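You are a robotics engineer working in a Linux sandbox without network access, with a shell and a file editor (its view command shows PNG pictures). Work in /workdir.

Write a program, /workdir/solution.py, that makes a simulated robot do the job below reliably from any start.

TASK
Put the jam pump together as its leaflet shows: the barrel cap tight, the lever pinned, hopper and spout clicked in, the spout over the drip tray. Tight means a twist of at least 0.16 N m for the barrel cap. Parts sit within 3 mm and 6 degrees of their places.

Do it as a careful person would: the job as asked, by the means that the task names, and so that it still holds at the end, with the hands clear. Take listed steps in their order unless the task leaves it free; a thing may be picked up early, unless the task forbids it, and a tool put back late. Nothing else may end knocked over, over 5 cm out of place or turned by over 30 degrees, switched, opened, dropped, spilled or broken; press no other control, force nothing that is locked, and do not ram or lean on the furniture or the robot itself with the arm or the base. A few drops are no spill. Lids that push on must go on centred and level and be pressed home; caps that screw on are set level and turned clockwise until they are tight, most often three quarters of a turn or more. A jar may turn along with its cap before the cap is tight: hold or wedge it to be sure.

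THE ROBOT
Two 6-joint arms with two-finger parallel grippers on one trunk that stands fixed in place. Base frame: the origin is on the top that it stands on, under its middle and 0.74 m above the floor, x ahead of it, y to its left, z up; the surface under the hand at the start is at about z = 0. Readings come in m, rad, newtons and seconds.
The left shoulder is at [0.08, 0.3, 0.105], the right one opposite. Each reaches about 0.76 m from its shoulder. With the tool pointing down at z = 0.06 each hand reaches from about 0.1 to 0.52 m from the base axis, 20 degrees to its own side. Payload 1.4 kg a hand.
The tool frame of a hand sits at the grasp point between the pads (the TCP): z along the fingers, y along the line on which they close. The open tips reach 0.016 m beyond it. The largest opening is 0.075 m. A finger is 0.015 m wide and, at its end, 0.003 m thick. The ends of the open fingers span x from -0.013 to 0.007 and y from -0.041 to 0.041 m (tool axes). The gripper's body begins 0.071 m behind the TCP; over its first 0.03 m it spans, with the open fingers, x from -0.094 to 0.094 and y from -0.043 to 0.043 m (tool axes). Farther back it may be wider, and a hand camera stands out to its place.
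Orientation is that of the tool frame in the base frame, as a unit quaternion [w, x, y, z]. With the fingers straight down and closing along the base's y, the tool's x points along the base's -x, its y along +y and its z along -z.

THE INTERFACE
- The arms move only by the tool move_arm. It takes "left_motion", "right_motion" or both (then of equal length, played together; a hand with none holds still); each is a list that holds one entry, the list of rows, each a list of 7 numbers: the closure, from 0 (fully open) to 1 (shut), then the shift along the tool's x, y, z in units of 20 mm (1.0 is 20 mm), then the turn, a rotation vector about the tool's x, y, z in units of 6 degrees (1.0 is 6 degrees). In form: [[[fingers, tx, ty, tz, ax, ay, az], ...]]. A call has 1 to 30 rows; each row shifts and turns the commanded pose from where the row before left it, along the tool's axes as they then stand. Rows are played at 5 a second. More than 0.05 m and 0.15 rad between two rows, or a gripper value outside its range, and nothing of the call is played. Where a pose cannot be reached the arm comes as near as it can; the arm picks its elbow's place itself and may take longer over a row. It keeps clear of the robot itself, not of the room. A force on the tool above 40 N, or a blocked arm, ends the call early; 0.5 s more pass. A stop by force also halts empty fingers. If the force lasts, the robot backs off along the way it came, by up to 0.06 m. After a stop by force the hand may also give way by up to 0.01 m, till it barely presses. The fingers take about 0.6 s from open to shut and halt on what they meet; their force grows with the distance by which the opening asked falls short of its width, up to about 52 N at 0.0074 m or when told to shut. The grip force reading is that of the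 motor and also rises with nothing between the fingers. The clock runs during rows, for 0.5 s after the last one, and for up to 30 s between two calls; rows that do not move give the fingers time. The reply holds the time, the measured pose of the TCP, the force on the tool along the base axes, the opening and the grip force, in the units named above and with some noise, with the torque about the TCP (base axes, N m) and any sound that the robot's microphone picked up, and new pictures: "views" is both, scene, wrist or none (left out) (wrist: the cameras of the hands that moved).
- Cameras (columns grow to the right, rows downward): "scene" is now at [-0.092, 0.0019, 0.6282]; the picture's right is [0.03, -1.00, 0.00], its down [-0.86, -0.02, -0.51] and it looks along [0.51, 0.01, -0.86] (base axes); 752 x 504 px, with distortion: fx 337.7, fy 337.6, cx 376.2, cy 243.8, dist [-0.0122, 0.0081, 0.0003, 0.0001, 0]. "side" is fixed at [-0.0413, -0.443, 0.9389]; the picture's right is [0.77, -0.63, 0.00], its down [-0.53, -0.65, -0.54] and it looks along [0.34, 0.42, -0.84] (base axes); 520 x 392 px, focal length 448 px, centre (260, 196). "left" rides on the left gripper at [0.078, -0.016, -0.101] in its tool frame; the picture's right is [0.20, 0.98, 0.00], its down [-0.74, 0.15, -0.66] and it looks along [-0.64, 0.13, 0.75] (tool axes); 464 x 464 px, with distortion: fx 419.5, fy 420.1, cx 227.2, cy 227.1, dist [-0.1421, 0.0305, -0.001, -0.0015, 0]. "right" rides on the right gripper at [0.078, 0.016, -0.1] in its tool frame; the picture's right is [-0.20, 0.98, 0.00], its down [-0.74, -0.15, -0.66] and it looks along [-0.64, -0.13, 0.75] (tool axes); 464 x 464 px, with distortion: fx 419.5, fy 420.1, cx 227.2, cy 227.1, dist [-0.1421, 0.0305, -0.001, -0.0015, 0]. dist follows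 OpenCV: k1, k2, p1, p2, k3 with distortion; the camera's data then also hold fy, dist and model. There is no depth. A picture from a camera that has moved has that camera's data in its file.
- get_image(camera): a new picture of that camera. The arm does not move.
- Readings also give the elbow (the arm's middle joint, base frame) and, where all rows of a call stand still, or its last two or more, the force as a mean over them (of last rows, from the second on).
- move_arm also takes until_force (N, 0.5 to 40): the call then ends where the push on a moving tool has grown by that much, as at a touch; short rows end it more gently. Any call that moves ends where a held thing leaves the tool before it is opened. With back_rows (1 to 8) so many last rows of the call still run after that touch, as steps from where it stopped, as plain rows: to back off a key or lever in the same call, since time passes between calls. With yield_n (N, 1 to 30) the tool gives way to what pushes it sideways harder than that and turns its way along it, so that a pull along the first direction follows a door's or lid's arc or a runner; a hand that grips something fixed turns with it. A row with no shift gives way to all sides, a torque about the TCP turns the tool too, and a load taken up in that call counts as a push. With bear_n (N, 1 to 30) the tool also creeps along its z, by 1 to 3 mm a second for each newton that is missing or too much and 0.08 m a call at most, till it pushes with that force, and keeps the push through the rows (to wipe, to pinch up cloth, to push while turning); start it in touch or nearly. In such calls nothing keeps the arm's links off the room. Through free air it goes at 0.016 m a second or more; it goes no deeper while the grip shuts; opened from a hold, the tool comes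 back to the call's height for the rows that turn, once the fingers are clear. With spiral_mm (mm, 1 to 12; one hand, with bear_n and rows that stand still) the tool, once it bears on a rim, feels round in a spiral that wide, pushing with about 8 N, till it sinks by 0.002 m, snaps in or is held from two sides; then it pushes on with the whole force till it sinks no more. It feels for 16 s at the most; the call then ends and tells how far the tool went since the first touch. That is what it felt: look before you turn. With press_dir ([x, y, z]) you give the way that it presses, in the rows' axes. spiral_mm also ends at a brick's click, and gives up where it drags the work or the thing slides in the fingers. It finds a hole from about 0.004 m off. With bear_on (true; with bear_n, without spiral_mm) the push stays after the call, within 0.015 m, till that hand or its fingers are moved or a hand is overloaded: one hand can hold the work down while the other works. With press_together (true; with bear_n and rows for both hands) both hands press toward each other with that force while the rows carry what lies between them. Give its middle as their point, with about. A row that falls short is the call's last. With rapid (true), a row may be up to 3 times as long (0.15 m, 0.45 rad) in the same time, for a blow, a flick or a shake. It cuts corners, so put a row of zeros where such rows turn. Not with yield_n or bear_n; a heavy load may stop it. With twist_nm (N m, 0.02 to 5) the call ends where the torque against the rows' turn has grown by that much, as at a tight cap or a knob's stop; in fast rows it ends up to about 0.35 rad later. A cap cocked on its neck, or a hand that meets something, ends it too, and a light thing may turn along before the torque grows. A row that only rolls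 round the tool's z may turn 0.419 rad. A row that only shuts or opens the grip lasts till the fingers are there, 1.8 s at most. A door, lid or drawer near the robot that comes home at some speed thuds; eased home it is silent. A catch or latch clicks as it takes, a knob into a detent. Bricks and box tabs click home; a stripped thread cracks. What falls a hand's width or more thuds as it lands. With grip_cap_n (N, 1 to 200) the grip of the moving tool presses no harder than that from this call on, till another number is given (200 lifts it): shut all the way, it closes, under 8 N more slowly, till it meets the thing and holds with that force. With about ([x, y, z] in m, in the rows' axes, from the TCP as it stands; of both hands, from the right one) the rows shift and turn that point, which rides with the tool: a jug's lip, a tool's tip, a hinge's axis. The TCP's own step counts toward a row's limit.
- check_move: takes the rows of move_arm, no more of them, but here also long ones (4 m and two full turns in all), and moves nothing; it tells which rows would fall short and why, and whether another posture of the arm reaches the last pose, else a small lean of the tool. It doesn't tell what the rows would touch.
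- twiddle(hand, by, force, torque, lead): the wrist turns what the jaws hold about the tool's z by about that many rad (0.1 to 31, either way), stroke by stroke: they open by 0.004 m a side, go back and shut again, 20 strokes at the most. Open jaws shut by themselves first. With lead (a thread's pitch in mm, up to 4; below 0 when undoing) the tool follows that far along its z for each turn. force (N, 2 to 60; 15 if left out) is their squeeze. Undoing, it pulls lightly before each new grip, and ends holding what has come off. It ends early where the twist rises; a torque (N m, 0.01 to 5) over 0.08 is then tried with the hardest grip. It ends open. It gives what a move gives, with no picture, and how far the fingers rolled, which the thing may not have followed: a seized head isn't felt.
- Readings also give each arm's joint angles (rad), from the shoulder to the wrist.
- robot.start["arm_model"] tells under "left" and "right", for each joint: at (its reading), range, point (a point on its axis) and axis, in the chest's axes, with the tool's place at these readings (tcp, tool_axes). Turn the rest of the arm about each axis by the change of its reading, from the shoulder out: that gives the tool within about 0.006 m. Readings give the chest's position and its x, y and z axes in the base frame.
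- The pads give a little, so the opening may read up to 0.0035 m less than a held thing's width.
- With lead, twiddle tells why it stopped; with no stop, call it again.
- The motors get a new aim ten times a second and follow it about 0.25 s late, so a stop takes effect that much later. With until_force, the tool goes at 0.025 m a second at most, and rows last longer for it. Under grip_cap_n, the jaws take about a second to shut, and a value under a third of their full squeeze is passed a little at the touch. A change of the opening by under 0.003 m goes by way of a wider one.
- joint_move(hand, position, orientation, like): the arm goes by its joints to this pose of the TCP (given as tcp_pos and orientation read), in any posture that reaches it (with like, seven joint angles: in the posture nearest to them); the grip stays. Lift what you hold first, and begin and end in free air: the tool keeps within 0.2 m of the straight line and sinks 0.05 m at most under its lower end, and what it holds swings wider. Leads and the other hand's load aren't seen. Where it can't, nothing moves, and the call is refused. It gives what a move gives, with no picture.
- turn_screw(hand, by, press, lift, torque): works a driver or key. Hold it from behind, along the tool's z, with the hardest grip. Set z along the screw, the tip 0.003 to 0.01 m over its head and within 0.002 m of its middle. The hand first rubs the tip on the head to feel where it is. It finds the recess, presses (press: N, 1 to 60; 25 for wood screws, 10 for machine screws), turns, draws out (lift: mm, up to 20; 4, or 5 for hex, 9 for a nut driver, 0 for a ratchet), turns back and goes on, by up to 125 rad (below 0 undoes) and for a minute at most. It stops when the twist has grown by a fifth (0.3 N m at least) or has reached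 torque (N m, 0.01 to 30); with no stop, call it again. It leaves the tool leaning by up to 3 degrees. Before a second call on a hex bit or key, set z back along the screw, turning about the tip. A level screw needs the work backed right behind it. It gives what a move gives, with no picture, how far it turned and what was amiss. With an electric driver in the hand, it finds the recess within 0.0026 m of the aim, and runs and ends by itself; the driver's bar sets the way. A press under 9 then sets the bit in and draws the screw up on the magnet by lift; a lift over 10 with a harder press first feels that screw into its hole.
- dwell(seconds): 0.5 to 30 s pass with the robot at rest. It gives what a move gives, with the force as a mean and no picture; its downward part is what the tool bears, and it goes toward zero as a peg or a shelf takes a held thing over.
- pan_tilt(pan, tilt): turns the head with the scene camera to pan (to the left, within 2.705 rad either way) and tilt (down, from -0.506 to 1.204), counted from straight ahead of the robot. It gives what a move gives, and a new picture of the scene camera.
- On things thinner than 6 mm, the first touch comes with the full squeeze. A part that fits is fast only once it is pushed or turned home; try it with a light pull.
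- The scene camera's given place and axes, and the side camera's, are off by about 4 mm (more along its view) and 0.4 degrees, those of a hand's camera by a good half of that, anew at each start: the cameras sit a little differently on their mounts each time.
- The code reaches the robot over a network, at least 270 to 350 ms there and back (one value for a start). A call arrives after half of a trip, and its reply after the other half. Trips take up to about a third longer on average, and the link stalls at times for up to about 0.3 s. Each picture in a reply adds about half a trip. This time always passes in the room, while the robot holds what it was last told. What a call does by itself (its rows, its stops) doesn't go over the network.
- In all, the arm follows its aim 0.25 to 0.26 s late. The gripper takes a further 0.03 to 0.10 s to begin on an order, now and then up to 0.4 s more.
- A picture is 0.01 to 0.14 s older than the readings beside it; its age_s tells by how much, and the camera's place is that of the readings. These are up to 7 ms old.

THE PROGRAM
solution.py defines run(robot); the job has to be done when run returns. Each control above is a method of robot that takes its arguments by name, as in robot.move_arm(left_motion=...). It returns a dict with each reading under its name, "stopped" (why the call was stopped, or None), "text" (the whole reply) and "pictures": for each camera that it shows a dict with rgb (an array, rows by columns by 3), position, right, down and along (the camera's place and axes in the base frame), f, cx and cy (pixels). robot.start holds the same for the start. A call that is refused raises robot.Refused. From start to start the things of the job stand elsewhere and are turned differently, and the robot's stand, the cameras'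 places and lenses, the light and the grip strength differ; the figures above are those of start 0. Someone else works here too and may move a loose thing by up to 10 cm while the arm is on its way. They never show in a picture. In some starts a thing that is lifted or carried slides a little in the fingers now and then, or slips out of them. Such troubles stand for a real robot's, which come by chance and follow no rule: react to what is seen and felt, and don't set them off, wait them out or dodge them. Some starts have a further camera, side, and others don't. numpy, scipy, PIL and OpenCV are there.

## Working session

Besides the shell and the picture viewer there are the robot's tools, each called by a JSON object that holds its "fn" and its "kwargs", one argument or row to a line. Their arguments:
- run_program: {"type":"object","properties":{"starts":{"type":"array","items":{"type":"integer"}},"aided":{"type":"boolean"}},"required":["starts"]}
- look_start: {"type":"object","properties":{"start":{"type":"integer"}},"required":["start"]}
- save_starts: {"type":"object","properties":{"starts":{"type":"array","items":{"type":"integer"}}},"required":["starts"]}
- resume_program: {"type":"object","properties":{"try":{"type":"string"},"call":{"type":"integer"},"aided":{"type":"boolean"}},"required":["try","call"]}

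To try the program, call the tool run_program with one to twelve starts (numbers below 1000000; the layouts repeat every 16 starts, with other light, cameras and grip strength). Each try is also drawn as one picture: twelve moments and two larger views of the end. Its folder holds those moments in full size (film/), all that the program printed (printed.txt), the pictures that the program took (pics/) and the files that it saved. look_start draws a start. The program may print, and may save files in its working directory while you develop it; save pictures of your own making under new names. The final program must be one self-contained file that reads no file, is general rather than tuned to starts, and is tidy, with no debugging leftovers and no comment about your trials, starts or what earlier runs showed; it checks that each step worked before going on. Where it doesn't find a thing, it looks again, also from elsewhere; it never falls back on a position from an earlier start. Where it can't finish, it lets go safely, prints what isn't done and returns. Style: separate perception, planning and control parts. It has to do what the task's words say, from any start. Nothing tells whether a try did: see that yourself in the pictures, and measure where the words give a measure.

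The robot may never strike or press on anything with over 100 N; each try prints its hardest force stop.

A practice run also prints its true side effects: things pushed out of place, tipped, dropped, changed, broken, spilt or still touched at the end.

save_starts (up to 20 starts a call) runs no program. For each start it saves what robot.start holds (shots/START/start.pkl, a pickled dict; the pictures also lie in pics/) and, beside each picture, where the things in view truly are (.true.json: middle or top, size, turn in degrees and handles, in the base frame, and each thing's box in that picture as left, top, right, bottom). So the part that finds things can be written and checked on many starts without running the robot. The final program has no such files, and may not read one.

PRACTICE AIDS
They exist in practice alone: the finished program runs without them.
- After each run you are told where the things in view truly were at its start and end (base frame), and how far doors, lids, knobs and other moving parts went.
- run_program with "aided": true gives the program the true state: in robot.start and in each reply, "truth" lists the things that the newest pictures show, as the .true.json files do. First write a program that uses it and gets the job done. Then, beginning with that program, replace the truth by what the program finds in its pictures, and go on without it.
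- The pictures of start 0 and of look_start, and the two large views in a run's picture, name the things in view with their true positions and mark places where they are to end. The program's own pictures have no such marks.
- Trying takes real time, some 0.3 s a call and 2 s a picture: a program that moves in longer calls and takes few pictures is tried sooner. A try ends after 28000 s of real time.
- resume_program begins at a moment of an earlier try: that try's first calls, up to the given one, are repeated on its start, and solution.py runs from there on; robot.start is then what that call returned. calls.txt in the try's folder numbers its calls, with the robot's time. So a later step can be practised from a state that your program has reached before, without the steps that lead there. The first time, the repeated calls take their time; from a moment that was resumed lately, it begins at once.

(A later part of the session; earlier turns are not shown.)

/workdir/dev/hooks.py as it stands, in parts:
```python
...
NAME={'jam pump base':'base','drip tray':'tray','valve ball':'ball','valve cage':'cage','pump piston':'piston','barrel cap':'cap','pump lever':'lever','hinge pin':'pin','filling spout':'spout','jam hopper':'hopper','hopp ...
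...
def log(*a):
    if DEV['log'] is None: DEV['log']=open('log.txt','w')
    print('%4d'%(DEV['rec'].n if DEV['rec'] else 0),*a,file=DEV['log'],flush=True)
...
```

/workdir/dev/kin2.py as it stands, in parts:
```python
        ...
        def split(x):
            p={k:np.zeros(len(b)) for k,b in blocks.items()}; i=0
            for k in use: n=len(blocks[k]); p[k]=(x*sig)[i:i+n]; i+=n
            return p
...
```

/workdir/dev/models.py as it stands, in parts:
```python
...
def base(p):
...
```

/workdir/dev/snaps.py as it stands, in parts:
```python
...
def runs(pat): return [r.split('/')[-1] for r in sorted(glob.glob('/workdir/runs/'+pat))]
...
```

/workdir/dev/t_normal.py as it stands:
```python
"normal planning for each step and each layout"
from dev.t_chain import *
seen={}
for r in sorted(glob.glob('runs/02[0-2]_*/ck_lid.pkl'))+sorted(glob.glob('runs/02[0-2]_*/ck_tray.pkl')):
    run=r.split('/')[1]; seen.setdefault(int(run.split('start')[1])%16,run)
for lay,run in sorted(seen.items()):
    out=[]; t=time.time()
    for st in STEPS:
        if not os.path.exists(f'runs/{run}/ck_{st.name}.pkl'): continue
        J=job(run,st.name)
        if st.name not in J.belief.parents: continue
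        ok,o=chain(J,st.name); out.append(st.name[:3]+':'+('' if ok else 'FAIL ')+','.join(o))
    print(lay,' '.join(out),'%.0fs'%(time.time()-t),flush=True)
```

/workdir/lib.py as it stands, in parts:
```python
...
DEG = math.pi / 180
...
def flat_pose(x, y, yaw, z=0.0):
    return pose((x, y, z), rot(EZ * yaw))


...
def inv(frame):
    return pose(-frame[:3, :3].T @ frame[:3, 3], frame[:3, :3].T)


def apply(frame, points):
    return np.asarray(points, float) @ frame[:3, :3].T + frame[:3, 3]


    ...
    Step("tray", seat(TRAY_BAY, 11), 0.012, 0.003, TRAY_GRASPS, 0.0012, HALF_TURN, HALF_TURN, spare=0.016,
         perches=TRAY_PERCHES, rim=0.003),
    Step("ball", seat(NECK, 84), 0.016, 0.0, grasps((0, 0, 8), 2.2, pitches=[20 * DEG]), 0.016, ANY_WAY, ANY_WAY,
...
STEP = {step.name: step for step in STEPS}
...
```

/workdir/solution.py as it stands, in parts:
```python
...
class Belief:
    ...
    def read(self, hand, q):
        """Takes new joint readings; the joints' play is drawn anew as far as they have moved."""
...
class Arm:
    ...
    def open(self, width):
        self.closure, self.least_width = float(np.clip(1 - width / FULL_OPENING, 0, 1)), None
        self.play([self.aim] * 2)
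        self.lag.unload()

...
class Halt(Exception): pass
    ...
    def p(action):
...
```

```bash
cd /workdir && sed -i 's/rim=0.003/rim=0.004/' src/42_steps.py && ./build.sh && cp lib.py solution.py && python -c "import solution" && cp -r src src_025 && timeout 500 ./py dev/t_normal.py 2>&1 | tail -18 | cut -c1-200; head -20 solution.py
```

```text
0 tra:1.10l bal:0.64l cag:1.40l pis:1.58r cap:1.52r lev:1.37r/rest,1.27r pin:0.90r spo:0.62r/rest,1.42l hop:1.59l lid:1.56l 3s
1 tra:1.11r bal:0.77l cag:1.44l pis:1.58r cap:1.60r lev:1.41r/rest,1.29r pin:0.90r spo:0.81l hop:1.59l lid:1.58l 4s
2 tra:1.10l bal:0.60l cag:1.46l pis:1.58l cap:1.60r lev:1.06r/rest,1.12r pin:0.92r spo:1.38r hop:1.58l lid:1.57l 4s
3 tra:1.25r/rest,1.13r bal:0.71l cag:1.44l pis:1.59l cap:1.59r lev:1.23l pin:0.93r spo:0.49l/rest,0.62l hop:1.58l lid:1.58l 5s
4 tra:1.04r bal:0.70l cag:1.45l pis:1.58r cap:1.59r lev:0.95r pin:1.04l/rest,0.92r spo:1.26l hop:1.58l lid:1.56l 5s
5 tra:1.09l bal:0.57r cag:1.45l pis:1.58r cap:1.60r lev:1.28r/rest,1.49r pin:1.04r/rest,0.91r spo:0.40l/rest,0.80l/rest,0.73r hop:1.49r lid:1.47r 8s
6 tra:1.11l bal:0.63r cag:1.45r pis:1.60r cap:1.61r lev:1.45r/rest,1.47r pin:0.82r spo:1.31l hop:1.57r lid:1.09l 4s
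7 tra:1.11r bal:0.71l cag:0.84l pis:1.57l cap:1.48l lev:1.43r pin:0.88r spo:0.38l/rest,1.50l hop:1.58l lid:1.20l/rest,1.58l 5s
8 tra:0.96r bal:0.78r cag:1.45r pis:1.60r cap:1.55r lev:0.37r/rest,1.48r/rest,1.57r pin:0.73r spo:1.51r hop:1.59r lid:1.58r 5s
9 tra:1.06l bal:0.64l cag:0.91l/rest,1.45l pis:1.58r cap:1.60r lev:0.90r pin:0.80r spo:0.68r hop:1.58l lid:1.56l 4s
10 tra:1.11l bal:0.69l cag:1.10l/rest,1.46r pis:1.59r cap:1.59r lev:1.27r/rest,1.52r pin:0.90r spo:1.24l hop:1.59l lid:1.57l 4s
11 tra:0.95r bal:0.36l cag:1.45r pis:1.50r cap:1.60r lev:1.33r/rest,1.43r pin:0.82r spo:0.62l hop:1.59r lid:1.52r 6s
12 tra:1.10r bal:0.65l cag:1.44l pis:1.58l cap:1.59r lev:0.87l pin:0.91r spo:0.76l/rest,1.01l hop:1.58l lid:1.55l 3s
13 tra:1.26l/rest,1.14r bal:0.79l cag:1.44l pis:1.56r cap:1.61l lev:0.66l/rest,0.55l pin:0.94r spo:1.50l hop:1.50l lid:1.57l 9s
14 tra:1.10r bal:0.72l cag:1.45l pis:1.59r cap:1.60r lev:0.44l pin:0.76r spo:0.71l hop:1.59l lid:1.52l 4s
15 tra:1.06r bal:0.71r cag:1.44r pis:1.60r cap:1.60r lev:0.81r/rest,1.29r pin:0.81r spo:0.50r/rest,0.95r hop:1.58r lid:1.58r 3s
"""Assembles the jam pump as its leaflet shows."""
import contextlib
import copy
import dataclasses
import functools
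import itertools
import math
import operator
import re

import cv2
import numpy as np
from scipy import ndimage
from scipy.optimize import linprog
from scipy.spatial.distance import cdist
from scipy.spatial.transform import Rotation

# ======================================================================================
# Geometry: rigid transforms and the arms' kinematics
# ======================================================================================
```

{"fn": "run_program", "kwargs": {
  "starts": [144,145,146,147,148,149,150,151,152,153,154,155],
  "aided": false
}}

```text
start 144: the program ran to its end; ended at 1196 s after 627 calls; force stops 0; side effects: none; picture: runs/025_start144/film.png
truly, at the start (base frame, m): jam pump base middle [0.371, 0.003, 0.083], turned -85.0 degrees; drip tray middle [0.195, 0.117, 0.009], turned -170.0 degrees; valve ball middle [0.475, 0.181, 0.008], turned -167.0 degrees; valve cage middle [0.21, 0.344, 0.015], turned 125.0 degrees; pump piston middle [0.183, 0.005, 0.04], turned -113.0 degrees; pump lever middle [0.462, -0.309, 0.009], turned 100.0 degrees; hinge pin middle [0.274, -0.15, 0.01], turned -84.0 degrees; hopper lid middle [0.386, 0.327, 0.017], turned -109.0 degrees; barrel cap middle [0.253, -0.271, 0.009], turned 104.0 degrees; filling spout middle [0.123, 0.206, 0.021], turned -39.0 degrees; jam hopper middle [0.348, 0.186, 0.052], turned -81.0 degrees; sliding lid middle [0.364, 0.446, 0.014], turned -90.0 degrees; sliding lid middle [0.264, 0.446, 0.014], turned -90.0 degrees; sliding lid middle [0.364, 0.542, 0.014], turned -90.0 degrees; sliding lid middle [0.264, 0.542, 0.014], turned -90.0 degrees; leaflet middle [0.629, 0.02, 0.133], turned -90.0 degrees
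truly, at the end (base frame, m): jam pump base middle [0.371, 0.003, 0.083], turned -85.0 degrees; drip tray middle [0.308, 0.011, 0.02], turned 95.0 degrees; valve cage middle [0.42, 0.06, 0.093], turned 145.0 degrees; pump piston middle [0.38, -0.048, 0.1], turned -137.0 degrees; pump lever middle [0.385, -0.048, 0.149], turned -85.0 degrees; hinge pin middle [0.456, -0.051, 0.149], turned 9.0 degrees; hopper lid middle [0.42, 0.059, 0.192], turned -134.0 degrees; barrel cap middle [0.38, -0.048, 0.108], turned 168.0 degrees; filling spout middle [0.334, 0.014, 0.083], turned -86.0 degrees; jam hopper middle [0.42, 0.06, 0.13], turned -90.0 degrees
The jam pump is put together.

start 145: the program ran to its end; ended at 1136 s after 599 calls; force stops 0; side effects: none; picture: runs/025_start145/film.png
truly, at the start (base frame, m): jam pump base middle [0.319, 0.053, 0.083], turned -84.0 degrees; drip tray middle [0.127, -0.05, 0.009], turned 101.0 degrees; valve ball middle [0.075, 0.047, 0.008], turned 90.0 degrees; valve cage middle [0.216, 0.415, 0.015], turned 14.0 degrees; pump piston middle [0.306, -0.161, 0.04], turned -83.0 degrees; pump lever middle [0.319, -0.263, 0.009], turned 59.0 degrees; hinge pin middle [0.206, -0.184, 0.01], turned -100.0 degrees; hopper lid middle [0.363, 0.381, 0.017], turned 173.0 degrees; barrel cap middle [0.382, -0.162, 0.009], turned 166.0 degrees; filling spout middle [0.289, 0.268, 0.021], turned -2.0 degrees; jam hopper middle [0.381, 0.231, 0.052], turned -96.0 degrees; sliding lid middle [0.314, 0.496, 0.014], turned -90.0 degrees; sliding lid middle [0.214, 0.496, 0.014], turned -90.0 degrees; leaflet middle [0.565, 0.015, 0.133], turned -87.0 degrees; sliding lid middle [0.314, 0.592, 0.014], turned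 -90.0 degrees; sliding lid middle [0.214, 0.592, 0.014], turned -90.0 degrees
truly, at the end (base frame, m): jam pump base middle [0.319, 0.053, 0.083], turned -84.0 degrees; drip tray middle [0.255, 0.06, 0.02], turned 96.0 degrees; valve cage middle [0.366, 0.11, 0.093], turned -119.0 degrees; pump piston middle [0.33, 0.002, 0.1], turned -61.0 degrees; pump lever middle [0.334, -0.001, 0.149], turned -81.0 degrees; hinge pin middle [0.405, 0.001, 0.149], turned 20.0 degrees; hopper lid middle [0.367, 0.111, 0.192], turned 119.0 degrees; barrel cap middle [0.33, 0.002, 0.108], turned -172.0 degrees; filling spout middle [0.282, 0.063, 0.083], turned -84.0 degrees; jam hopper middle [0.367, 0.111, 0.13], turned -119.0 degrees
Trying again: the cage is not where it was.
Trying again: the spout is not home.
The jam pump is put together.

start 146: the program ran to its end; ended at 1304 s after 630 calls; force stops 0; side effects: none; picture: runs/025_start146/film.png
truly, at the start (base frame, m): jam pump base middle [0.36, 0.02, 0.083], turned -90.0 degrees; drip tray middle [0.227, 0.309, 0.009], turned 31.0 degrees; valve ball middle [0.475, 0.222, 0.008], turned -146.0 degrees; valve cage middle [0.181, 0.059, 0.015], turned 73.0 degrees; pump piston middle [0.166, -0.144, 0.04], turned 157.0 degrees; pump lever middle [0.486, -0.075, 0.009], turned -176.0 degrees; hinge pin middle [0.213, -0.064, 0.01], turned -92.0 degrees; hopper lid middle [0.488, 0.321, 0.017], turned 58.0 degrees; barrel cap middle [0.331, -0.188, 0.009], turned 4.0 degrees; filling spout middle [0.433, -0.161, 0.021], turned 9.0 degrees; jam hopper middle [0.396, 0.189, 0.052], turned -86.0 degrees; sliding lid middle [0.364, 0.446, 0.014], turned -90.0 degrees; sliding lid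 middle [0.264, 0.542, 0.014], turned -90.0 degrees; leaflet middle [0.629, 0.02, 0.133], turned -90.0 degrees; frozen cocoa dough roll middle [0.245, 0.665, 0.024], turned 50.0 degrees
truly, at the end (base frame, m): jam pump base middle [0.36, 0.02, 0.083], turned -90.0 degrees; drip tray middle [0.298, 0.034, 0.02], turned -90.0 degrees; valve cage middle [0.414, 0.072, 0.093], turned 103.0 degrees; pump piston middle [0.365, -0.032, 0.1], turned -174.0 degrees; pump lever middle [0.369, -0.032, 0.149], turned -90.0 degrees; hinge pin middle [0.44, -0.041, 0.149], turned 14.0 degrees; hopper lid middle [0.415, 0.072, 0.192], turned 29.0 degrees; barrel cap middle [0.365, -0.032, 0.108], turned 34.0 degrees; filling spout middle [0.324, 0.035, 0.083], turned -93.0 degrees; jam hopper middle [0.414, 0.072, 0.13], turned -100.0 degrees
The jam pump is put together.

start 147: the program ran to its end; ended at 1112 s after 572 calls; force stops 0; side effects: none; picture: runs/025_start147/film.png
truly, at the start (base frame, m): jam pump base middle [0.366, 0.115, 0.083], turned -87.0 degrees; drip tray middle [0.105, 0.12, 0.009], turned 85.0 degrees; valve ball middle [0.188, 0.1, 0.008], turned 78.0 degrees; valve cage middle [0.227, 0.203, 0.015], turned 3.0 degrees; pump piston middle [0.181, -0.129, 0.04], turned -157.0 degrees; pump lever middle [0.428, -0.149, 0.009], turned -139.0 degrees; hinge pin middle [0.283, -0.064, 0.01], turned -86.0 degrees; hopper lid middle [0.368, 0.423, 0.017], turned 14.0 degrees; barrel cap middle [0.317, -0.246, 0.009], turned 104.0 degrees; filling spout middle [0.151, 0.292, 0.021], turned -35.0 degrees; jam hopper middle [0.433, 0.291, 0.052], turned 161.0 degrees; sliding lid middle [0.364, 0.546, 0.014], turned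 -90.0 degrees; leaflet middle [0.629, 0.12, 0.133], turned -90.0 degrees; sliding lid middle [0.264, 0.546, 0.014], turned -90.0 degrees; sliding lid middle [0.364, 0.642, 0.014], turned -90.0 degrees; sliding lid middle [0.264, 0.642, 0.014], turned -90.0 degrees
truly, at the end (base frame, m): jam pump base middle [0.366, 0.115, 0.083], turned -87.0 degrees; drip tray middle [0.301, 0.126, 0.02], turned 93.0 degrees; valve ball middle [0.417, 0.17, 0.068], turned 110.0 degrees; valve cage middle [0.417, 0.169, 0.093], turned -9.0 degrees; pump piston middle [0.373, 0.063, 0.1], turned -124.0 degrees; pump lever middle [0.378, 0.061, 0.149], turned -85.0 degrees; hinge pin middle [0.448, 0.057, 0.149], turned 16.0 degrees; hopper lid middle [0.418, 0.169, 0.192], turned -13.0 degrees; barrel cap middle [0.373, 0.064, 0.108], turned 139.0 degrees; filling spout middle [0.329, 0.128, 0.083], turned -88.0 degrees; jam hopper middle [0.417, 0.17, 0.13], turned 150.0 degrees
The jam pump is put together.

start 148: the program ran to its end; ended at 1182 s after 610 calls; force stops 0; side effects: none; picture: runs/025_start148/film.png
truly, at the start (base frame, m): jam pump base middle [0.36, 0.02, 0.083], turned -90.0 degrees; drip tray middle [0.103, -0.054, 0.009], turned -92.0 degrees; valve ball middle [0.212, 0.084, 0.008], turned 40.0 degrees; valve cage middle [0.225, 0.342, 0.015], turned 75.0 degrees; pump piston middle [0.358, -0.135, 0.04], turned -102.0 degrees; pump lever middle [0.487, -0.081, 0.009], turned -1.0 degrees; hinge pin middle [0.195, -0.186, 0.01], turned -119.0 degrees; hopper lid middle [0.381, 0.331, 0.017], turned -164.0 degrees; barrel cap middle [0.38, -0.262, 0.009], turned 63.0 degrees; filling spout middle [0.15, 0.168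, 0.021], turned 139.0 degrees; jam hopper middle [0.462, 0.187, 0.052], turned 171.0 degrees; sliding lid middle [0.364, 0.446, 0.014], turned -90.0 degrees; sliding lid middle [0.264, 0.446, 0.014], turned -90.0 degrees; sliding lid middle [0.364, 0.542, 0.014], turned -90.0 degrees; sliding lid middle [0.264, 0.542, 0.014], turned -90.0 degrees; leaflet middle [0.629, 0.02, 0.133], turned -90.0 degrees
truly, at the end (base frame, m): jam pump base middle [0.36, 0.02, 0.083], turned -90.0 degrees; drip tray middle [0.297, 0.033, 0.02], turned -90.0 degrees; valve ball middle [0.413, 0.073, 0.068], turned 71.0 degrees; valve cage middle [0.414, 0.072, 0.093], turned -15.0 degrees; pump piston middle [0.365, -0.032, 0.1], turned -86.0 degrees; pump lever middle [0.369, -0.032, 0.149], turned -90.0 degrees; hinge pin middle [0.44, -0.041, 0.149], turned 14.0 degrees; hopper lid middle [0.414, 0.072, 0.192], turned 165.0 degrees; barrel cap middle [0.365, -0.032, 0.108], turned 93.0 degrees; filling spout middle [0.324, 0.034, 0.083], turned -91.0 degrees; jam hopper middle [0.414, 0.072, 0.13], turned 86.0 degrees
Trying again: the left arm was stopped: out of reach.
Trying again: the hopper slipped out of the left hand.
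The jam pump is put together.

start 149: the program ran to its end; ended at 1339 s after 749 calls; force stops 0; side effects: none; picture: runs/025_start149/film.png
truly, at the start (base frame, m): jam pump base middle [0.391, -0.074, 0.083], turned -99.0 degrees; drip tray middle [0.194, -0.133, 0.009], turned -123.0 degrees; valve ball middle [0.18, 0.213, 0.008], turned -154.0 degrees; valve cage middle [0.432, 0.319, 0.015], turned 171.0 degrees; pump piston middle [0.16, -0.033, 0.04], turned 21.0 degrees; pump lever middle [0.455, -0.319, 0.009], turned 13.0 degrees; hinge pin middle [0.253, -0.252, 0.01], turned -128.0 degrees; hopper lid middle [0.179, 0.114, 0.017], turned 113.0 degrees; barrel cap middle [0.373, -0.298, 0.009], turned 170.0 degrees; filling spout middle [0.528, 0.196, 0.021], turned 70.0 degrees; jam hopper middle [0.399, 0.155, 0.052], turned 93.0 degrees; sliding lid middle [0.364, 0.346, 0.014], turned -90.0 degrees; sliding lid middle [0.264, 0.346, 0.014], turned -90.0 degrees; sliding lid middle [0.364, 0.442, 0.014], turned -90.0 degrees; sliding lid middle [0.264, 0.442, 0.014], turned -90.0 degrees; leaflet middle [0.622, -0.095, 0.133], turned -90.0 degrees
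truly, at the end (base frame, m): jam pump base middle [0.391, -0.074, 0.083], turned -99.0 degrees; drip tray middle [0.331, -0.05, 0.02], turned -98.0 degrees; valve cage middle [0.453, -0.031, 0.093], turned 117.0 degrees; pump piston middle [0.388, -0.127, 0.1], turned -33.0 degrees; pump lever middle [0.392, -0.127, 0.149], turned -98.0 degrees; hinge pin middle [0.461, -0.147, 0.149], turned -5.0 degrees; hopper lid middle [0.453, -0.031, 0.192], turned 74.0 degrees; barrel cap middle [0.388, -0.126, 0.108], turned -152.0 degrees; filling spout middle [0.358, -0.054, 0.083], turned -100.0 degrees; jam hopper middle [0.453, -0.031, 0.13], turned 52.0 degrees; sliding lid middle [0.264, 0.346, 0.014], turned -90.0 degrees; sliding lid middle [0.364, 0.346, 0.014], turned -90.0 degrees
The jam pump is put together.

start 150: the program ran to its end; ended at 1221 s after 648 calls; force stops 0; side effects: none; picture: runs/025_start150/film.png
truly, at the start (base frame, m): jam pump base middle [0.401, -0.093, 0.083], turned -80.0 degrees; drip tray middle [0.18, -0.162, 0.009], turned -137.0 degrees; valve ball middle [0.289, 0.204, 0.008], turned 51.0 degrees; valve cage middle [0.105, 0.128, 0.015], turned 84.0 degrees; pump piston middle [0.24, 0.047, 0.04], turned 71.0 degrees; pump lever middle [0.456, -0.363, 0.009], turned 12.0 degrees; hinge pin middle [0.25, -0.314, 0.01], turned -86.0 degrees; hopper lid middle [0.392, 0.221, 0.017], turned -98.0 degrees; barrel cap middle [0.281, -0.432, 0.009], turned -2.0 degrees; filling spout middle [0.144, 0.036, 0.021], turned -120.0 degrees; jam hopper middle [0.395, 0.095, 0.052], turned -94.0 degrees; sliding lid middle [0.364, 0.346, 0.014], turned -90.0 degrees; sliding lid middle [0.264, 0.346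, 0.014], turned -90.0 degrees; sliding lid middle [0.364, 0.442, 0.014], turned -90.0 degrees; sliding lid middle [0.264, 0.442, 0.014], turned -90.0 degrees; leaflet middle [0.629, -0.08, 0.133], turned -90.0 degrees
truly, at the end (base frame, m): jam pump base middle [0.401, -0.093, 0.083], turned -80.0 degrees; drip tray middle [0.338, -0.089, 0.02], turned -80.0 degrees; valve cage middle [0.446, -0.034, 0.093], turned 19.0 degrees; pump piston middle [0.415, -0.144, 0.1], turned 36.0 degrees; pump lever middle [0.419, -0.143, 0.149], turned -80.0 degrees; hinge pin middle [0.49, -0.14, 0.149], turned 13.0 degrees; hopper lid middle [0.445, -0.033, 0.192], turned -118.0 degrees; barrel cap middle [0.415, -0.144, 0.108], turned 94.0 degrees; filling spout middle [0.364, -0.085, 0.083], turned -81.0 degrees; jam hopper middle [0.446, -0.033, 0.13], turned -116.0 degrees; sliding lid middle [0.364, 0.346, 0.014], turned -90.0 degrees; sliding lid middle [0.264, 0.346, 0.014], turned -90.0 degrees; sliding lid middle [0.364, 0.442, 0.014], turned -90.0 degrees; sliding lid middle [0.264, 0.442, 0.014], turned -90.0 degrees
Trying again: the cap is not where it was.
Trying again: the lever slipped out of the right hand.
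The jam pump is put together.

start 151: the program ran to its end; ended at 1297 s after 650 calls; force stops 0; side effects: none; picture: runs/025_start151/film.png
truly, at the start (base frame, m): jam pump base middle [0.36, 0.02, 0.083], turned -90.0 degrees; drip tray middle [0.18, 0.039, 0.009], turned 103.0 degrees; valve ball middle [0.369, 0.309, 0.008], turned 92.0 degrees; valve cage middle [0.493, 0.105, 0.015], turned -10.0 degrees; pump piston middle [0.119, -0.096, 0.04], turned -150.0 degrees; pump lever middle [0.419, -0.23, 0.009], turned -154.0 degrees; hinge pin middle [0.31, -0.201, 0.01], turned -80.0 degrees; hopper lid middle [0.179, 0.279, 0.017], turned -99.0 degrees; barrel cap middle [0.17, -0.219, 0.009], turned -39.0 degrees; filling spout middle [0.494, 0.225, 0.021], turned 173.0 degrees; jam hopper middle [0.415, 0.197, 0.052], turned -88.0 degrees; sliding lid middle [0.364, 0.446, 0.014], turned -90.0 degrees; sliding lid middle [0.264, 0.446, 0.014], turned -90.0 degrees; sliding lid middle [0.364, 0.542, 0.014], turned -90.0 degrees; sliding lid middle [0.264, 0.542, 0.014], turned -90.0 degrees; leaflet middle [0.628, 0.042, 0.133], turned -90.0 degrees
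truly, at the end (base frame, m): jam pump base middle [0.36, 0.02, 0.083], turned -90.0 degrees; drip tray middle [0.296, 0.033, 0.02], turned 90.0 degrees; valve ball middle [0.414, 0.072, 0.068], turned 63.0 degrees; valve cage middle [0.414, 0.072, 0.093], turned -40.0 degrees; pump piston middle [0.365, -0.032, 0.1], turned -104.0 degrees; pump lever middle [0.37, -0.032, 0.149], turned -90.0 degrees; hinge pin middle [0.44, -0.041, 0.149], turned 14.0 degrees; hopper lid middle [0.414, 0.072, 0.192], turned -114.0 degrees; barrel cap middle [0.365, -0.032, 0.108], turned 38.0 degrees; filling spout middle [0.324, 0.034, 0.083], turned -90.0 degrees; jam hopper middle [0.414, 0.072, 0.13], turned -104.0 degrees
Trying again: the cage is not where it was.
The jam pump is put together.

start 152: the program ran to its end; ended at 1294 s after 668 calls; force stops 0; side effects: none; picture: runs/025_start152/film.png
truly, at the start (base frame, m): jam pump base middle [0.329, -0.317, 0.083], turned -88.0 degrees; drip tray middle [0.171, -0.277, 0.009], turned -95.0 degrees; valve ball middle [0.166, 0.026, 0.008], turned 34.0 degrees; valve cage middle [0.146, -0.114, 0.015], turned -170.0 degrees; pump piston middle [0.275, -0.563, 0.04], turned -87.0 degrees; pump lever middle [0.611, -0.52, 0.009], turned 50.0 degrees; hinge pin middle [0.325, -0.555, 0.01], turned -86.0 degrees; hopper lid middle [0.318, 0.016, 0.017], turned -94.0 degrees; barrel cap middle [0.171, -0.475, 0.009], turned 39.0 degrees; filling spout middle [0.222, -0.072, 0.021], turned 18.0 degrees; jam hopper middle [0.339, -0.122, 0.052], turned -80.0 degrees; sliding lid middle [0.364, 0.242, 0.014], turned -90.0 degrees; sliding lid middle [0.264, 0.242, 0.014], turned -90.0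 degrees; sliding lid middle [0.364, 0.146, 0.014], turned -90.0 degrees; leaflet middle [0.58, -0.216, 0.133], turned -89.0 degrees; frozen cocoa dough roll middle [0.245, 0.365, 0.024], turned 50.0 degrees
truly, at the end (base frame, m): jam pump base middle [0.329, -0.317, 0.083], turned -88.0 degrees; drip tray middle [0.267, -0.305, 0.02], turned 92.0 degrees; valve ball middle [0.381, -0.262, 0.068], turned 31.0 degrees; valve cage middle [0.381, -0.263, 0.093], turned 162.0 degrees; pump piston middle [0.336, -0.369, 0.1], turned -55.0 degrees; pump lever middle [0.341, -0.368, 0.149], turned -89.0 degrees; hinge pin middle [0.411, -0.375, 0.149], turned 4.0 degrees; hopper lid middle [0.382, -0.263, 0.192], turned -133.0 degrees; barrel cap middle [0.336, -0.369, 0.108], turned 116.0 degrees; filling spout middle [0.293, -0.303, 0.083], turned -91.0 degrees; jam hopper middle [0.381, -0.263, 0.13], turned -108.0 degrees; sliding lid middle [0.364, 0.242, 0.014], turned -90.0 degrees; sliding lid middle [0.264, 0.242, 0.014], turned -90.0 degrees; sliding lid middle [0.364, 0.146, 0.014], turned -90.0 degrees; sliding lid middle [0.264, 0.146, 0.014], turned -90.0 degrees
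Trying again: the lid is not where it was.
The jam pump is put together.

start 153: the program ran to its end; ended at 1183 s after 596 calls; force stops 0; side effects: none; picture: runs/025_start153/film.png
truly, at the start (base frame, m): jam pump base middle [0.374, 0.041, 0.083], turned -94.0 degrees; drip tray middle [0.176, 0.184, 0.009], turned -136.0 degrees; valve ball middle [0.447, 0.419, 0.008], turned 95.0 degrees; valve cage middle [0.162, 0.306, 0.015], turned -33.0 degrees; pump piston middle [0.403, -0.25, 0.04], turned 57.0 degrees; pump lever middle [0.163, -0.116, 0.009], turned 4.0 degrees; hinge pin middle [0.257, -0.18, 0.01], turned -121.0 degrees; hopper lid middle [0.365, 0.354, 0.017], turned -88.0 degrees; barrel cap middle [0.343, -0.137, 0.009], turned -79.0 degrees; filling spout middle [0.23, 0.002, 0.021], turned 17.0 degrees; jam hopper middle [0.382, 0.226, 0.052], turned -77.0 degrees; sliding lid middle [0.364, 0.496, 0.014], turned -90.0 degrees; sliding lid middle [0.264, 0.496, 0.014], turned -90.0 degrees; leaflet middle [0.606, 0.08, 0.133], turned -94.0 degrees; sliding lid middle [0.364, 0.592, 0.014], turned -90.0 degrees; sliding lid middle [0.264, 0.592, 0.014], turned -90.0 degrees
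truly, at the end (base frame, m): jam pump base middle [0.374, 0.041, 0.083], turned -94.0 degrees; drip tray middle [0.312, 0.059, 0.02], turned 86.0 degrees; valve cage middle [0.432, 0.089, 0.093], turned -21.0 degrees; pump piston middle [0.375, -0.011, 0.1], turned 83.0 degrees; pump lever middle [0.38, -0.012, 0.149], turned -94.0 degrees; hinge pin middle [0.449, -0.026, 0.149], turned 0.0 degrees; hopper lid middle [0.432, 0.089, 0.192], turned -137.0 degrees; barrel cap middle [0.375, -0.011, 0.108], turned -67.0 degrees; filling spout middle [0.339, 0.058, 0.083], turned -95.0 degrees; jam hopper middle [0.432, 0.089, 0.13], turned -96.0 degrees
The jam pump is put together.

start 154: the program ran to its end; ended at 1203 s after 632 calls; force stops 0; side effects: none; picture: runs/025_start154/film.png
truly, at the start (base frame, m): jam pump base middle [0.356, 0.008, 0.083], turned -86.0 degrees; drip tray middle [0.143, 0.054, 0.009], turned -124.0 degrees; valve ball middle [0.426, 0.283, 0.008], turned 128.0 degrees; valve cage middle [0.177, 0.315, 0.015], turned -62.0 degrees; pump piston middle [0.44, -0.136, 0.04], turned -145.0 degrees; pump lever middle [0.492, -0.274, 0.009], turned 14.0 degrees; hinge pin middle [0.352, -0.19, 0.01], turned -84.0 degrees; hopper lid middle [0.331, 0.322, 0.017], turned -96.0 degrees; barrel cap middle [0.19, -0.097, 0.009], turned 35.0 degrees; filling spout middle [0.192, 0.226, 0.021], turned 169.0 degrees; jam hopper middle [0.403, 0.18, 0.052], turned -88.0 degrees; sliding lid middle [0.364, 0.446, 0.014], turned -90.0 degrees; sliding lid middle [0.264, 0.446, 0.014], turned -90.0 degrees; sliding lid middle [0.364, 0.542, 0.014], turned -90.0 degrees; sliding lid middle [0.264, 0.542, 0.014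], turned -90.0 degrees; leaflet middle [0.588, 0.039, 0.133], turned -87.0 degrees
truly, at the end (base frame, m): jam pump base middle [0.356, 0.008, 0.083], turned -86.0 degrees; drip tray middle [0.291, 0.017, 0.02], turned -86.0 degrees; valve cage middle [0.407, 0.064, 0.093], turned -133.0 degrees; pump piston middle [0.364, -0.044, 0.1], turned -140.0 degrees; pump lever middle [0.369, -0.044, 0.149], turned -86.0 degrees; hinge pin middle [0.44, -0.048, 0.149], turned 18.0 degrees; hopper lid middle [0.407, 0.063, 0.192], turned -138.0 degrees; barrel cap middle [0.364, -0.044, 0.108], turned 25.0 degrees; filling spout middle [0.319, 0.02, 0.083], turned -87.0 degrees; jam hopper middle [0.406, 0.063, 0.13], turned -98.0 degrees
The jam pump is put together.

start 155: the program ran to its end; ended at 1199 s after 607 calls; force stops 0; side effects: none; picture: runs/025_start155/film.png
truly, at the start (base frame, m): jam pump base middle [0.354, -0.179, 0.083], turned -86.0 degrees; drip tray middle [0.155, -0.37, 0.009], turned 99.0 degrees; valve ball middle [0.486, -0.005, 0.008], turned 91.0 degrees; valve cage middle [0.107, 0.002, 0.015], turned 5.0 degrees; pump piston middle [0.226, -0.451, 0.04], turned -12.0 degrees; pump lever middle [0.409, -0.424, 0.009], turned 6.0 degrees; hinge pin middle [0.228, -0.359, 0.01], turned -102.0 degrees; hopper lid middle [0.387, 0.123, 0.017], turned -93.0 degrees; barrel cap middle [0.349, -0.393, 0.009], turned 86.0 degrees; filling spout middle [0.177, -0.124, 0.021], turned 153.0 degrees; jam hopper middle [0.395, -0.003, 0.052], turned -85.0 degrees; sliding lid middle [0.364, 0.342, 0.014], turned -90.0 degrees; sliding lid middle [0.364, 0.246, 0.014], turned -90.0 degrees; sliding lid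 middle [0.264, 0.342, 0.014], turned -90.0 degrees; sliding lid middle [0.264, 0.246, 0.014], turned -90.0 degrees; leaflet middle [0.612, -0.182, 0.133], turned -90.0 degrees
truly, at the end (base frame, m): jam pump base middle [0.354, -0.179, 0.083], turned -86.0 degrees; drip tray middle [0.291, -0.17, 0.02], turned -86.0 degrees; valve ball middle [0.405, -0.124, 0.068], turned 135.0 degrees; valve cage middle [0.405, -0.124, 0.093], turned -51.0 degrees; pump piston middle [0.363, -0.231, 0.1], turned 82.0 degrees; pump lever middle [0.367, -0.231, 0.149], turned -85.0 degrees; hinge pin middle [0.438, -0.235, 0.149], turned 8.0 degrees; hopper lid middle [0.405, -0.124, 0.192], turned -150.0 degrees; barrel cap middle [0.362, -0.231, 0.108], turned 105.0 degrees; filling spout middle [0.318, -0.169, 0.083], turned -84.0 degrees; jam hopper middle [0.405, -0.124, 0.13], turned -96.0 degrees; sliding lid middle [0.264, 0.342, 0.014], turned -90.0 degrees; sliding lid middle [0.364, 0.342, 0.014], turned -90.0 degrees; sliding lid middle [0.264, 0.246, 0.014], turned -90.0 degrees; sliding lid middle [0.364, 0.246, 0.014], turned -90.0 degrees; frozen cocoa dough roll middle [0.245, 0.465, 0.024], turned 50.0 degrees
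The jam pump is put together.
```

```bash
cd /workdir && cp solution.py solution_025.py && cat > dev/endchk.py <<'E'
import numpy as np,sys
# start: base(x,y,yaw) tray cage piston lever pin lid cap spout hopper  (x,y,z,yaw)
D=eval(open(sys.argv[1]).read())
names='tray cage piston lever pin lid cap spout hopper'.split()
rows={}
for s,(b,*parts) in D.items():
    a=np.radians(b[2]+90); R=np.array([[np.cos(a),np.sin(a)],[-np.sin(a),np.cos(a)]])
    rows[s]=[np.r_[R@(np.array(p[:2])-b[:2]),p[2],(p[3]-b[2]+90)%180-90] for p in parts]
A=np.array(list(rows.values())); M=np.median(A,0)
for k,n in enumerate(names):
    d=np.linalg.norm(A[:,k,:3]-M[k,:3],axis=1)
    print('%-7s median'%n,M[k,:3].round(1),'off',d.round(1),('yaw '+str(A[:,k,3].astype(int))) if n in('tray','lever','spout') else '')
E
cat > tmp/end025.txt <<'E'
{144:[(371,3,-85),(308,11,20,95),(420,60,93,0),(380,-48,100,0),(385,-48,149,-85),(456,-51,149,9),(420,59,192,0),(380,-48,108,0),(334,14,83,-86),(420,60,130,0)],
145:[(319,53,-84),(255,60,20,96),(366,110,93,0),(330,2,100,0),(334,-1,149,-81),(405,1,149,20),(367,111,192,0),(330,2,108,0),(282,63,83,-84),(367,111,130,0)],
146:[(360,20,-90),(298,34,20,-90),(414,72,93,0),(365,-32,100,0),(369,-32,149,-90),(440,-41,149,14),(415,72,192,0),(365,-32,108,0),(324,35,83,-93),(414,72,130,0)],
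147:[(366,115,-87),(301,126,20,93),(417,169,93,0),(373,63,100,0),(378,61,149,-85),(448,57,149,16),(418,169,192,0),(373,64,108,0),(329,128,83,-88),(417,170,130,0)],
148:[(360,20,-90),(297,33,20,-90),(414,72,93,0),(365,-32,100,0),(369,-32,149,-90),(440,-41,149,14),(414,72,192,0),(365,-32,108,0),(324,34,83,-91),(414,72,130,0)],
149:[(391,-74,-99),(331,-50,20,-98),(453,-31,93,0),(388,-127,100,0),(392,-127,149,-98),(461,-147,149,-5),(453,-31,192,0),(388,-126,108,0),(358,-54,83,-100),(453,-31,130,0)],
150:[(401,-93,-80),(338,-89,20,-80),(446,-34,93,0),(415,-144,100,0),(419,-143,149,-80),(490,-140,149,13),(445,-33,192,0),(415,-144,108,0),(364,-85,83,-81),(446,-33,130,0)],
151:[(360,20,-90),(296,33,20,90),(414,72,93,0),(365,-32,100,0),(370,-32,149,-90),(440,-41,149,14),(414,72,192,0),(365,-32,108,0),(324,34,83,-90),(414,72,130,0)],
152:[(329,-317,-88),(267,-305,20,92),(381,-263,93,0),(336,-369,100,0),(341,-368,149,-89),(411,-375,149,4),(382,-263,192,0),(336,-369,108,0),(293,-303,83,-91),(381,-263,130,0)],
153:[(374,41,-94),(312,59,20,86),(432,89,93,0),(375,-11,100,0),(380,-12,149,-94),(449,-26,149,0),(432,89,192,0),(375,-11,108,0),(339,58,83,-95),(432,89,130,0)],
154:[(356,8,-86),(291,17,20,-86),(407,64,93,0),(364,-44,100,0),(369,-44,149,-86),(440,-48,149,18),(407,63,192,0),(364,-44,108,0),(319,20,83,-87),(406,63,130,0)],
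155:[(354,-179,-86),(291,-170,20,-86),(405,-124,93,0),(363,-231,100,0),(367,-231,149,-85),(438,-235,149,8),(405,-124,192,0),(362,-231,108,0),(318,-169,83,-84),(405,-124,130,0)]}
E
./py dev/endchk.py tmp/end025.txt; ls runs/025_start145 runs/025_start145/film; cat runs/025_start148/printed.txt
```

```text
tray    median [-63.   13.6  20. ] off [0.9 0.  1.  1.6 0.6 0.7 2.  1.2 1.5 0.1 1.3 0.8] yaw [0 0 0 0 0 1 0 0 0 0 0 0]
cage    median [54. 52. 93.] off [0.6 1.3 0.  0.8 0.  0.5 1.8 0.  0.2 0.5 0.8 1. ] 
piston  median [  5.  -52.1 100. ] off [0.7 0.7 0.1 0.8 0.1 0.8 0.6 0.1 0.2 0.5 0.7 0.5] 
lever   median [  9.3 -52.3 149. ] off [0.3 3.  0.4 2.3 0.4 0.1 0.3 0.7 1.3 0.4 0.5 0.5] yaw [ 0  3  0  2  0  1  0  0 -1  0  0  1]
pin     median [ 79.9 -61.2 149. ] off [0.  0.5 0.2 1.5 0.2 0.6 0.7 0.2 0.4 0.6 0.5 0.5] 
lid     median [ 54.5  52.  192. ] off [0.9 1.  0.5 0.8 0.5 0.2 0.9 0.5 0.4 0.  0.7 0.7] 
cap     median [  5. -52. 108.] off [0.6 0.7 0.  1.  0.  0.3 0.7 0.  0.3 0.4 0.7 0.7] 
spout   median [-36.   14.4  83. ] off [0.2 0.6 0.6 0.6 0.4 0.3 0.9 0.4 1.  0.2 0.2 2.1] yaw [-1  0 -3 -1 -1 -1 -1  0 -3 -1 -1  2]
hopper  median [ 54.  52. 130.] off [0.6 0.7 0.  0.3 0.  0.5 1.  0.  0.2 0.5 0.7 1. ] 
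runs/025_start145:
calls.txt
film
film.png
pics
printed.txt
solution.py

runs/025_start145/film:
00_0s.png
01_60s.png
02_106s.png
03_179s.png
04_272s.png
05_330s.png
06_479s.png
07_624s.png
08_754s.png
09_879s.png
10_966s.png
11_1136s.png
Trying again: the left arm was stopped: out of reach.
Trying again: the hopper slipped out of the left hand.
The jam pump is put together.
```

View /workdir/runs/025_start145/film.png

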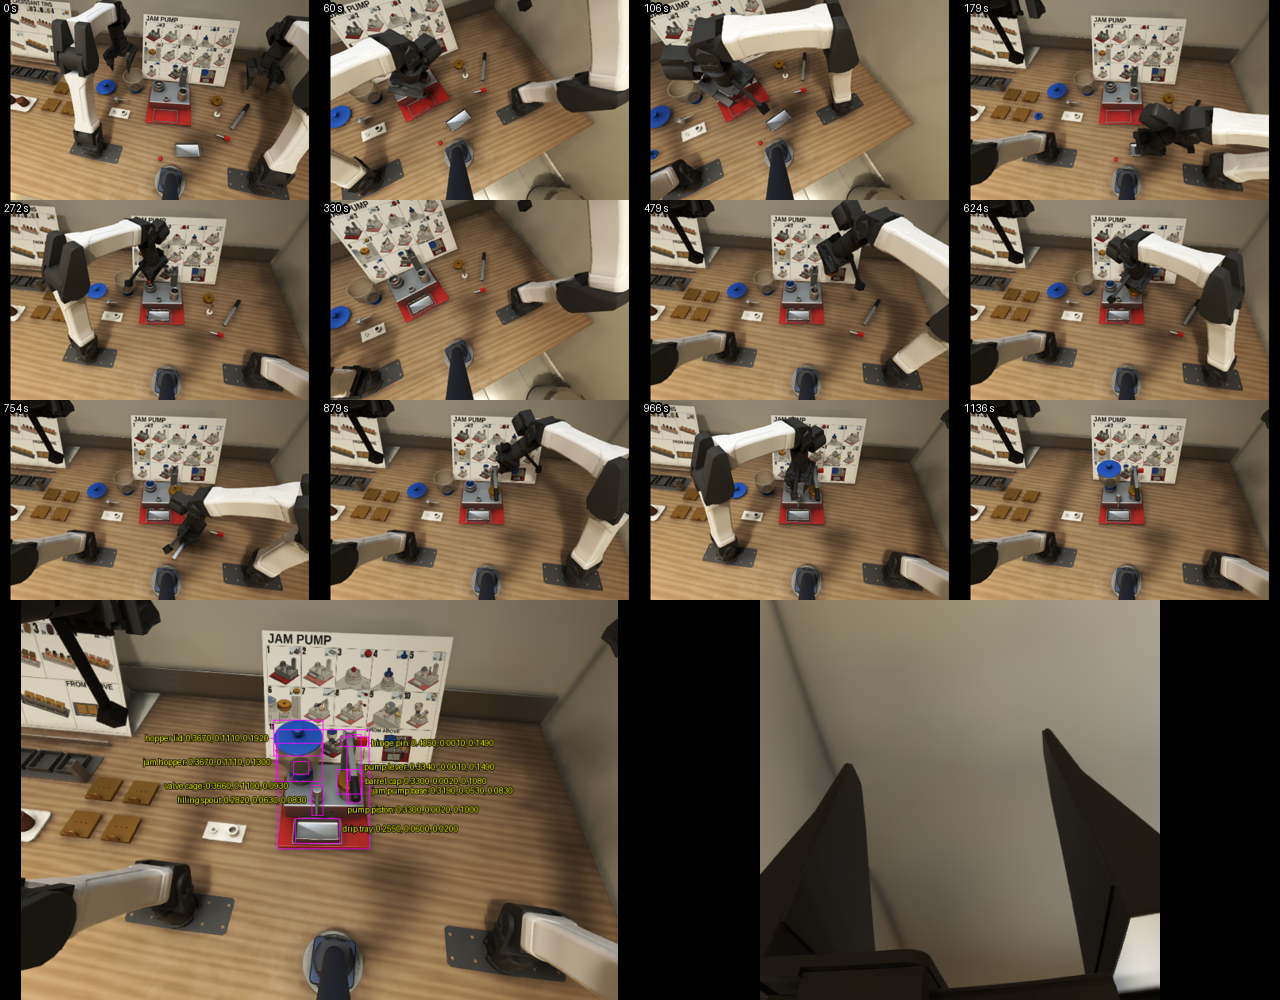

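```bash
cd /workdir && cat > dev/t_swing.py <<'E'
"lever's true sideways offset: after its own step, after the pin, at the end"
from dev.snaps import *
import re
for run in runs('02[0-4]*'):
    L=open(f'runs/{run}/log.txt').read()
    st={m[2]:int(m[1]) for m in re.finditer(r'^ *(\d+) STEP (\w+)',L,re.M)}
    if 'spout' not in st or 'pin' not in st: continue
    T={}; out=[]; last=None
    for n,k,a,r in read(run):
        for t in r.get('truth') or []: T[NAME.get(t['name'],t['name'])]=t
        if n>=st['pin']-2 and 'lever' in T and 'base' in T:
            B=flat_pose(*T['base']['centre'][:2],(T['base']['yaw']+90)*DEG); v=apply(inv(B),T['lever']['centre'])[1]*1000+52.2
            if last is None or abs(v-last)>1.1: out.append('%s+%d:%.1f'%(*max(((s,n-c) for s,c in st.items() if c<=max(n,st['pin'])),key=lambda x:-x[1]),v)); last=v
    print(run[-8:],' '.join(out),flush=True)
E
timeout 550 ./py -m dev.t_swing
```

```text
_start66 pin+-2:0.2
_start67 pin+-2:1.6 spout+77:-0.3
_start70 pin+-2:1.0
_start72 pin+-2:-0.2
_start74 pin+-2:-0.6
_start76 pin+-2:-0.2
_start77 pin+-2:-0.3
_start79 pin+-2:-0.5
_start80 pin+-2:1.2
_start81 pin+-2:0.0
_start84 pin+-2:0.2
_start85 pin+-2:0.2
_start87 pin+-2:-0.8
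_start88 pin+-2:-0.2
_start89 pin+-2:0.7
_start91 pin+-2:-0.6
_start92 pin+-2:-0.2
_start94 pin+-2:0.6
start100 pin+-2:0.2
start102 pin+-2:-0.2
start103 pin+-2:0.2
start106 pin+-2:-0.5
start108 pin+-2:-0.2
start109 pin+-2:-0.3
_start96 pin+-2:1.2
_start97 pin+-2:0.9
_start98 pin+-2:0.2
_start99 pin+-2:0.6
start112 pin+-2:0.2
start113 pin+-2:0.0
start114 pin+-2:-0.8
start115 pin+-2:0.7
start117 pin+-2:0.2
start119 pin+-2:-0.8
start120 pin+-2:-0.2
start122 pin+-2:-1.6
start123 pin+-2:-0.6 hopper+62:2.5
start126 pin+-2:0.7 pin+39:-0.4
start128 pin+-2:1.2
start129 pin+-2:-0.1
start131 pin+-2:0.7 spout+61:-2.3
start133 pin+-2:-1.0
start134 pin+-2:0.0
start135 pin+-2:-0.8
start136 pin+-2:-0.2
start137 pin+-2:-0.3
start139 pin+-2:0.4
start141 pin+-2:-0.3
start142 pin+-2:0.6
```

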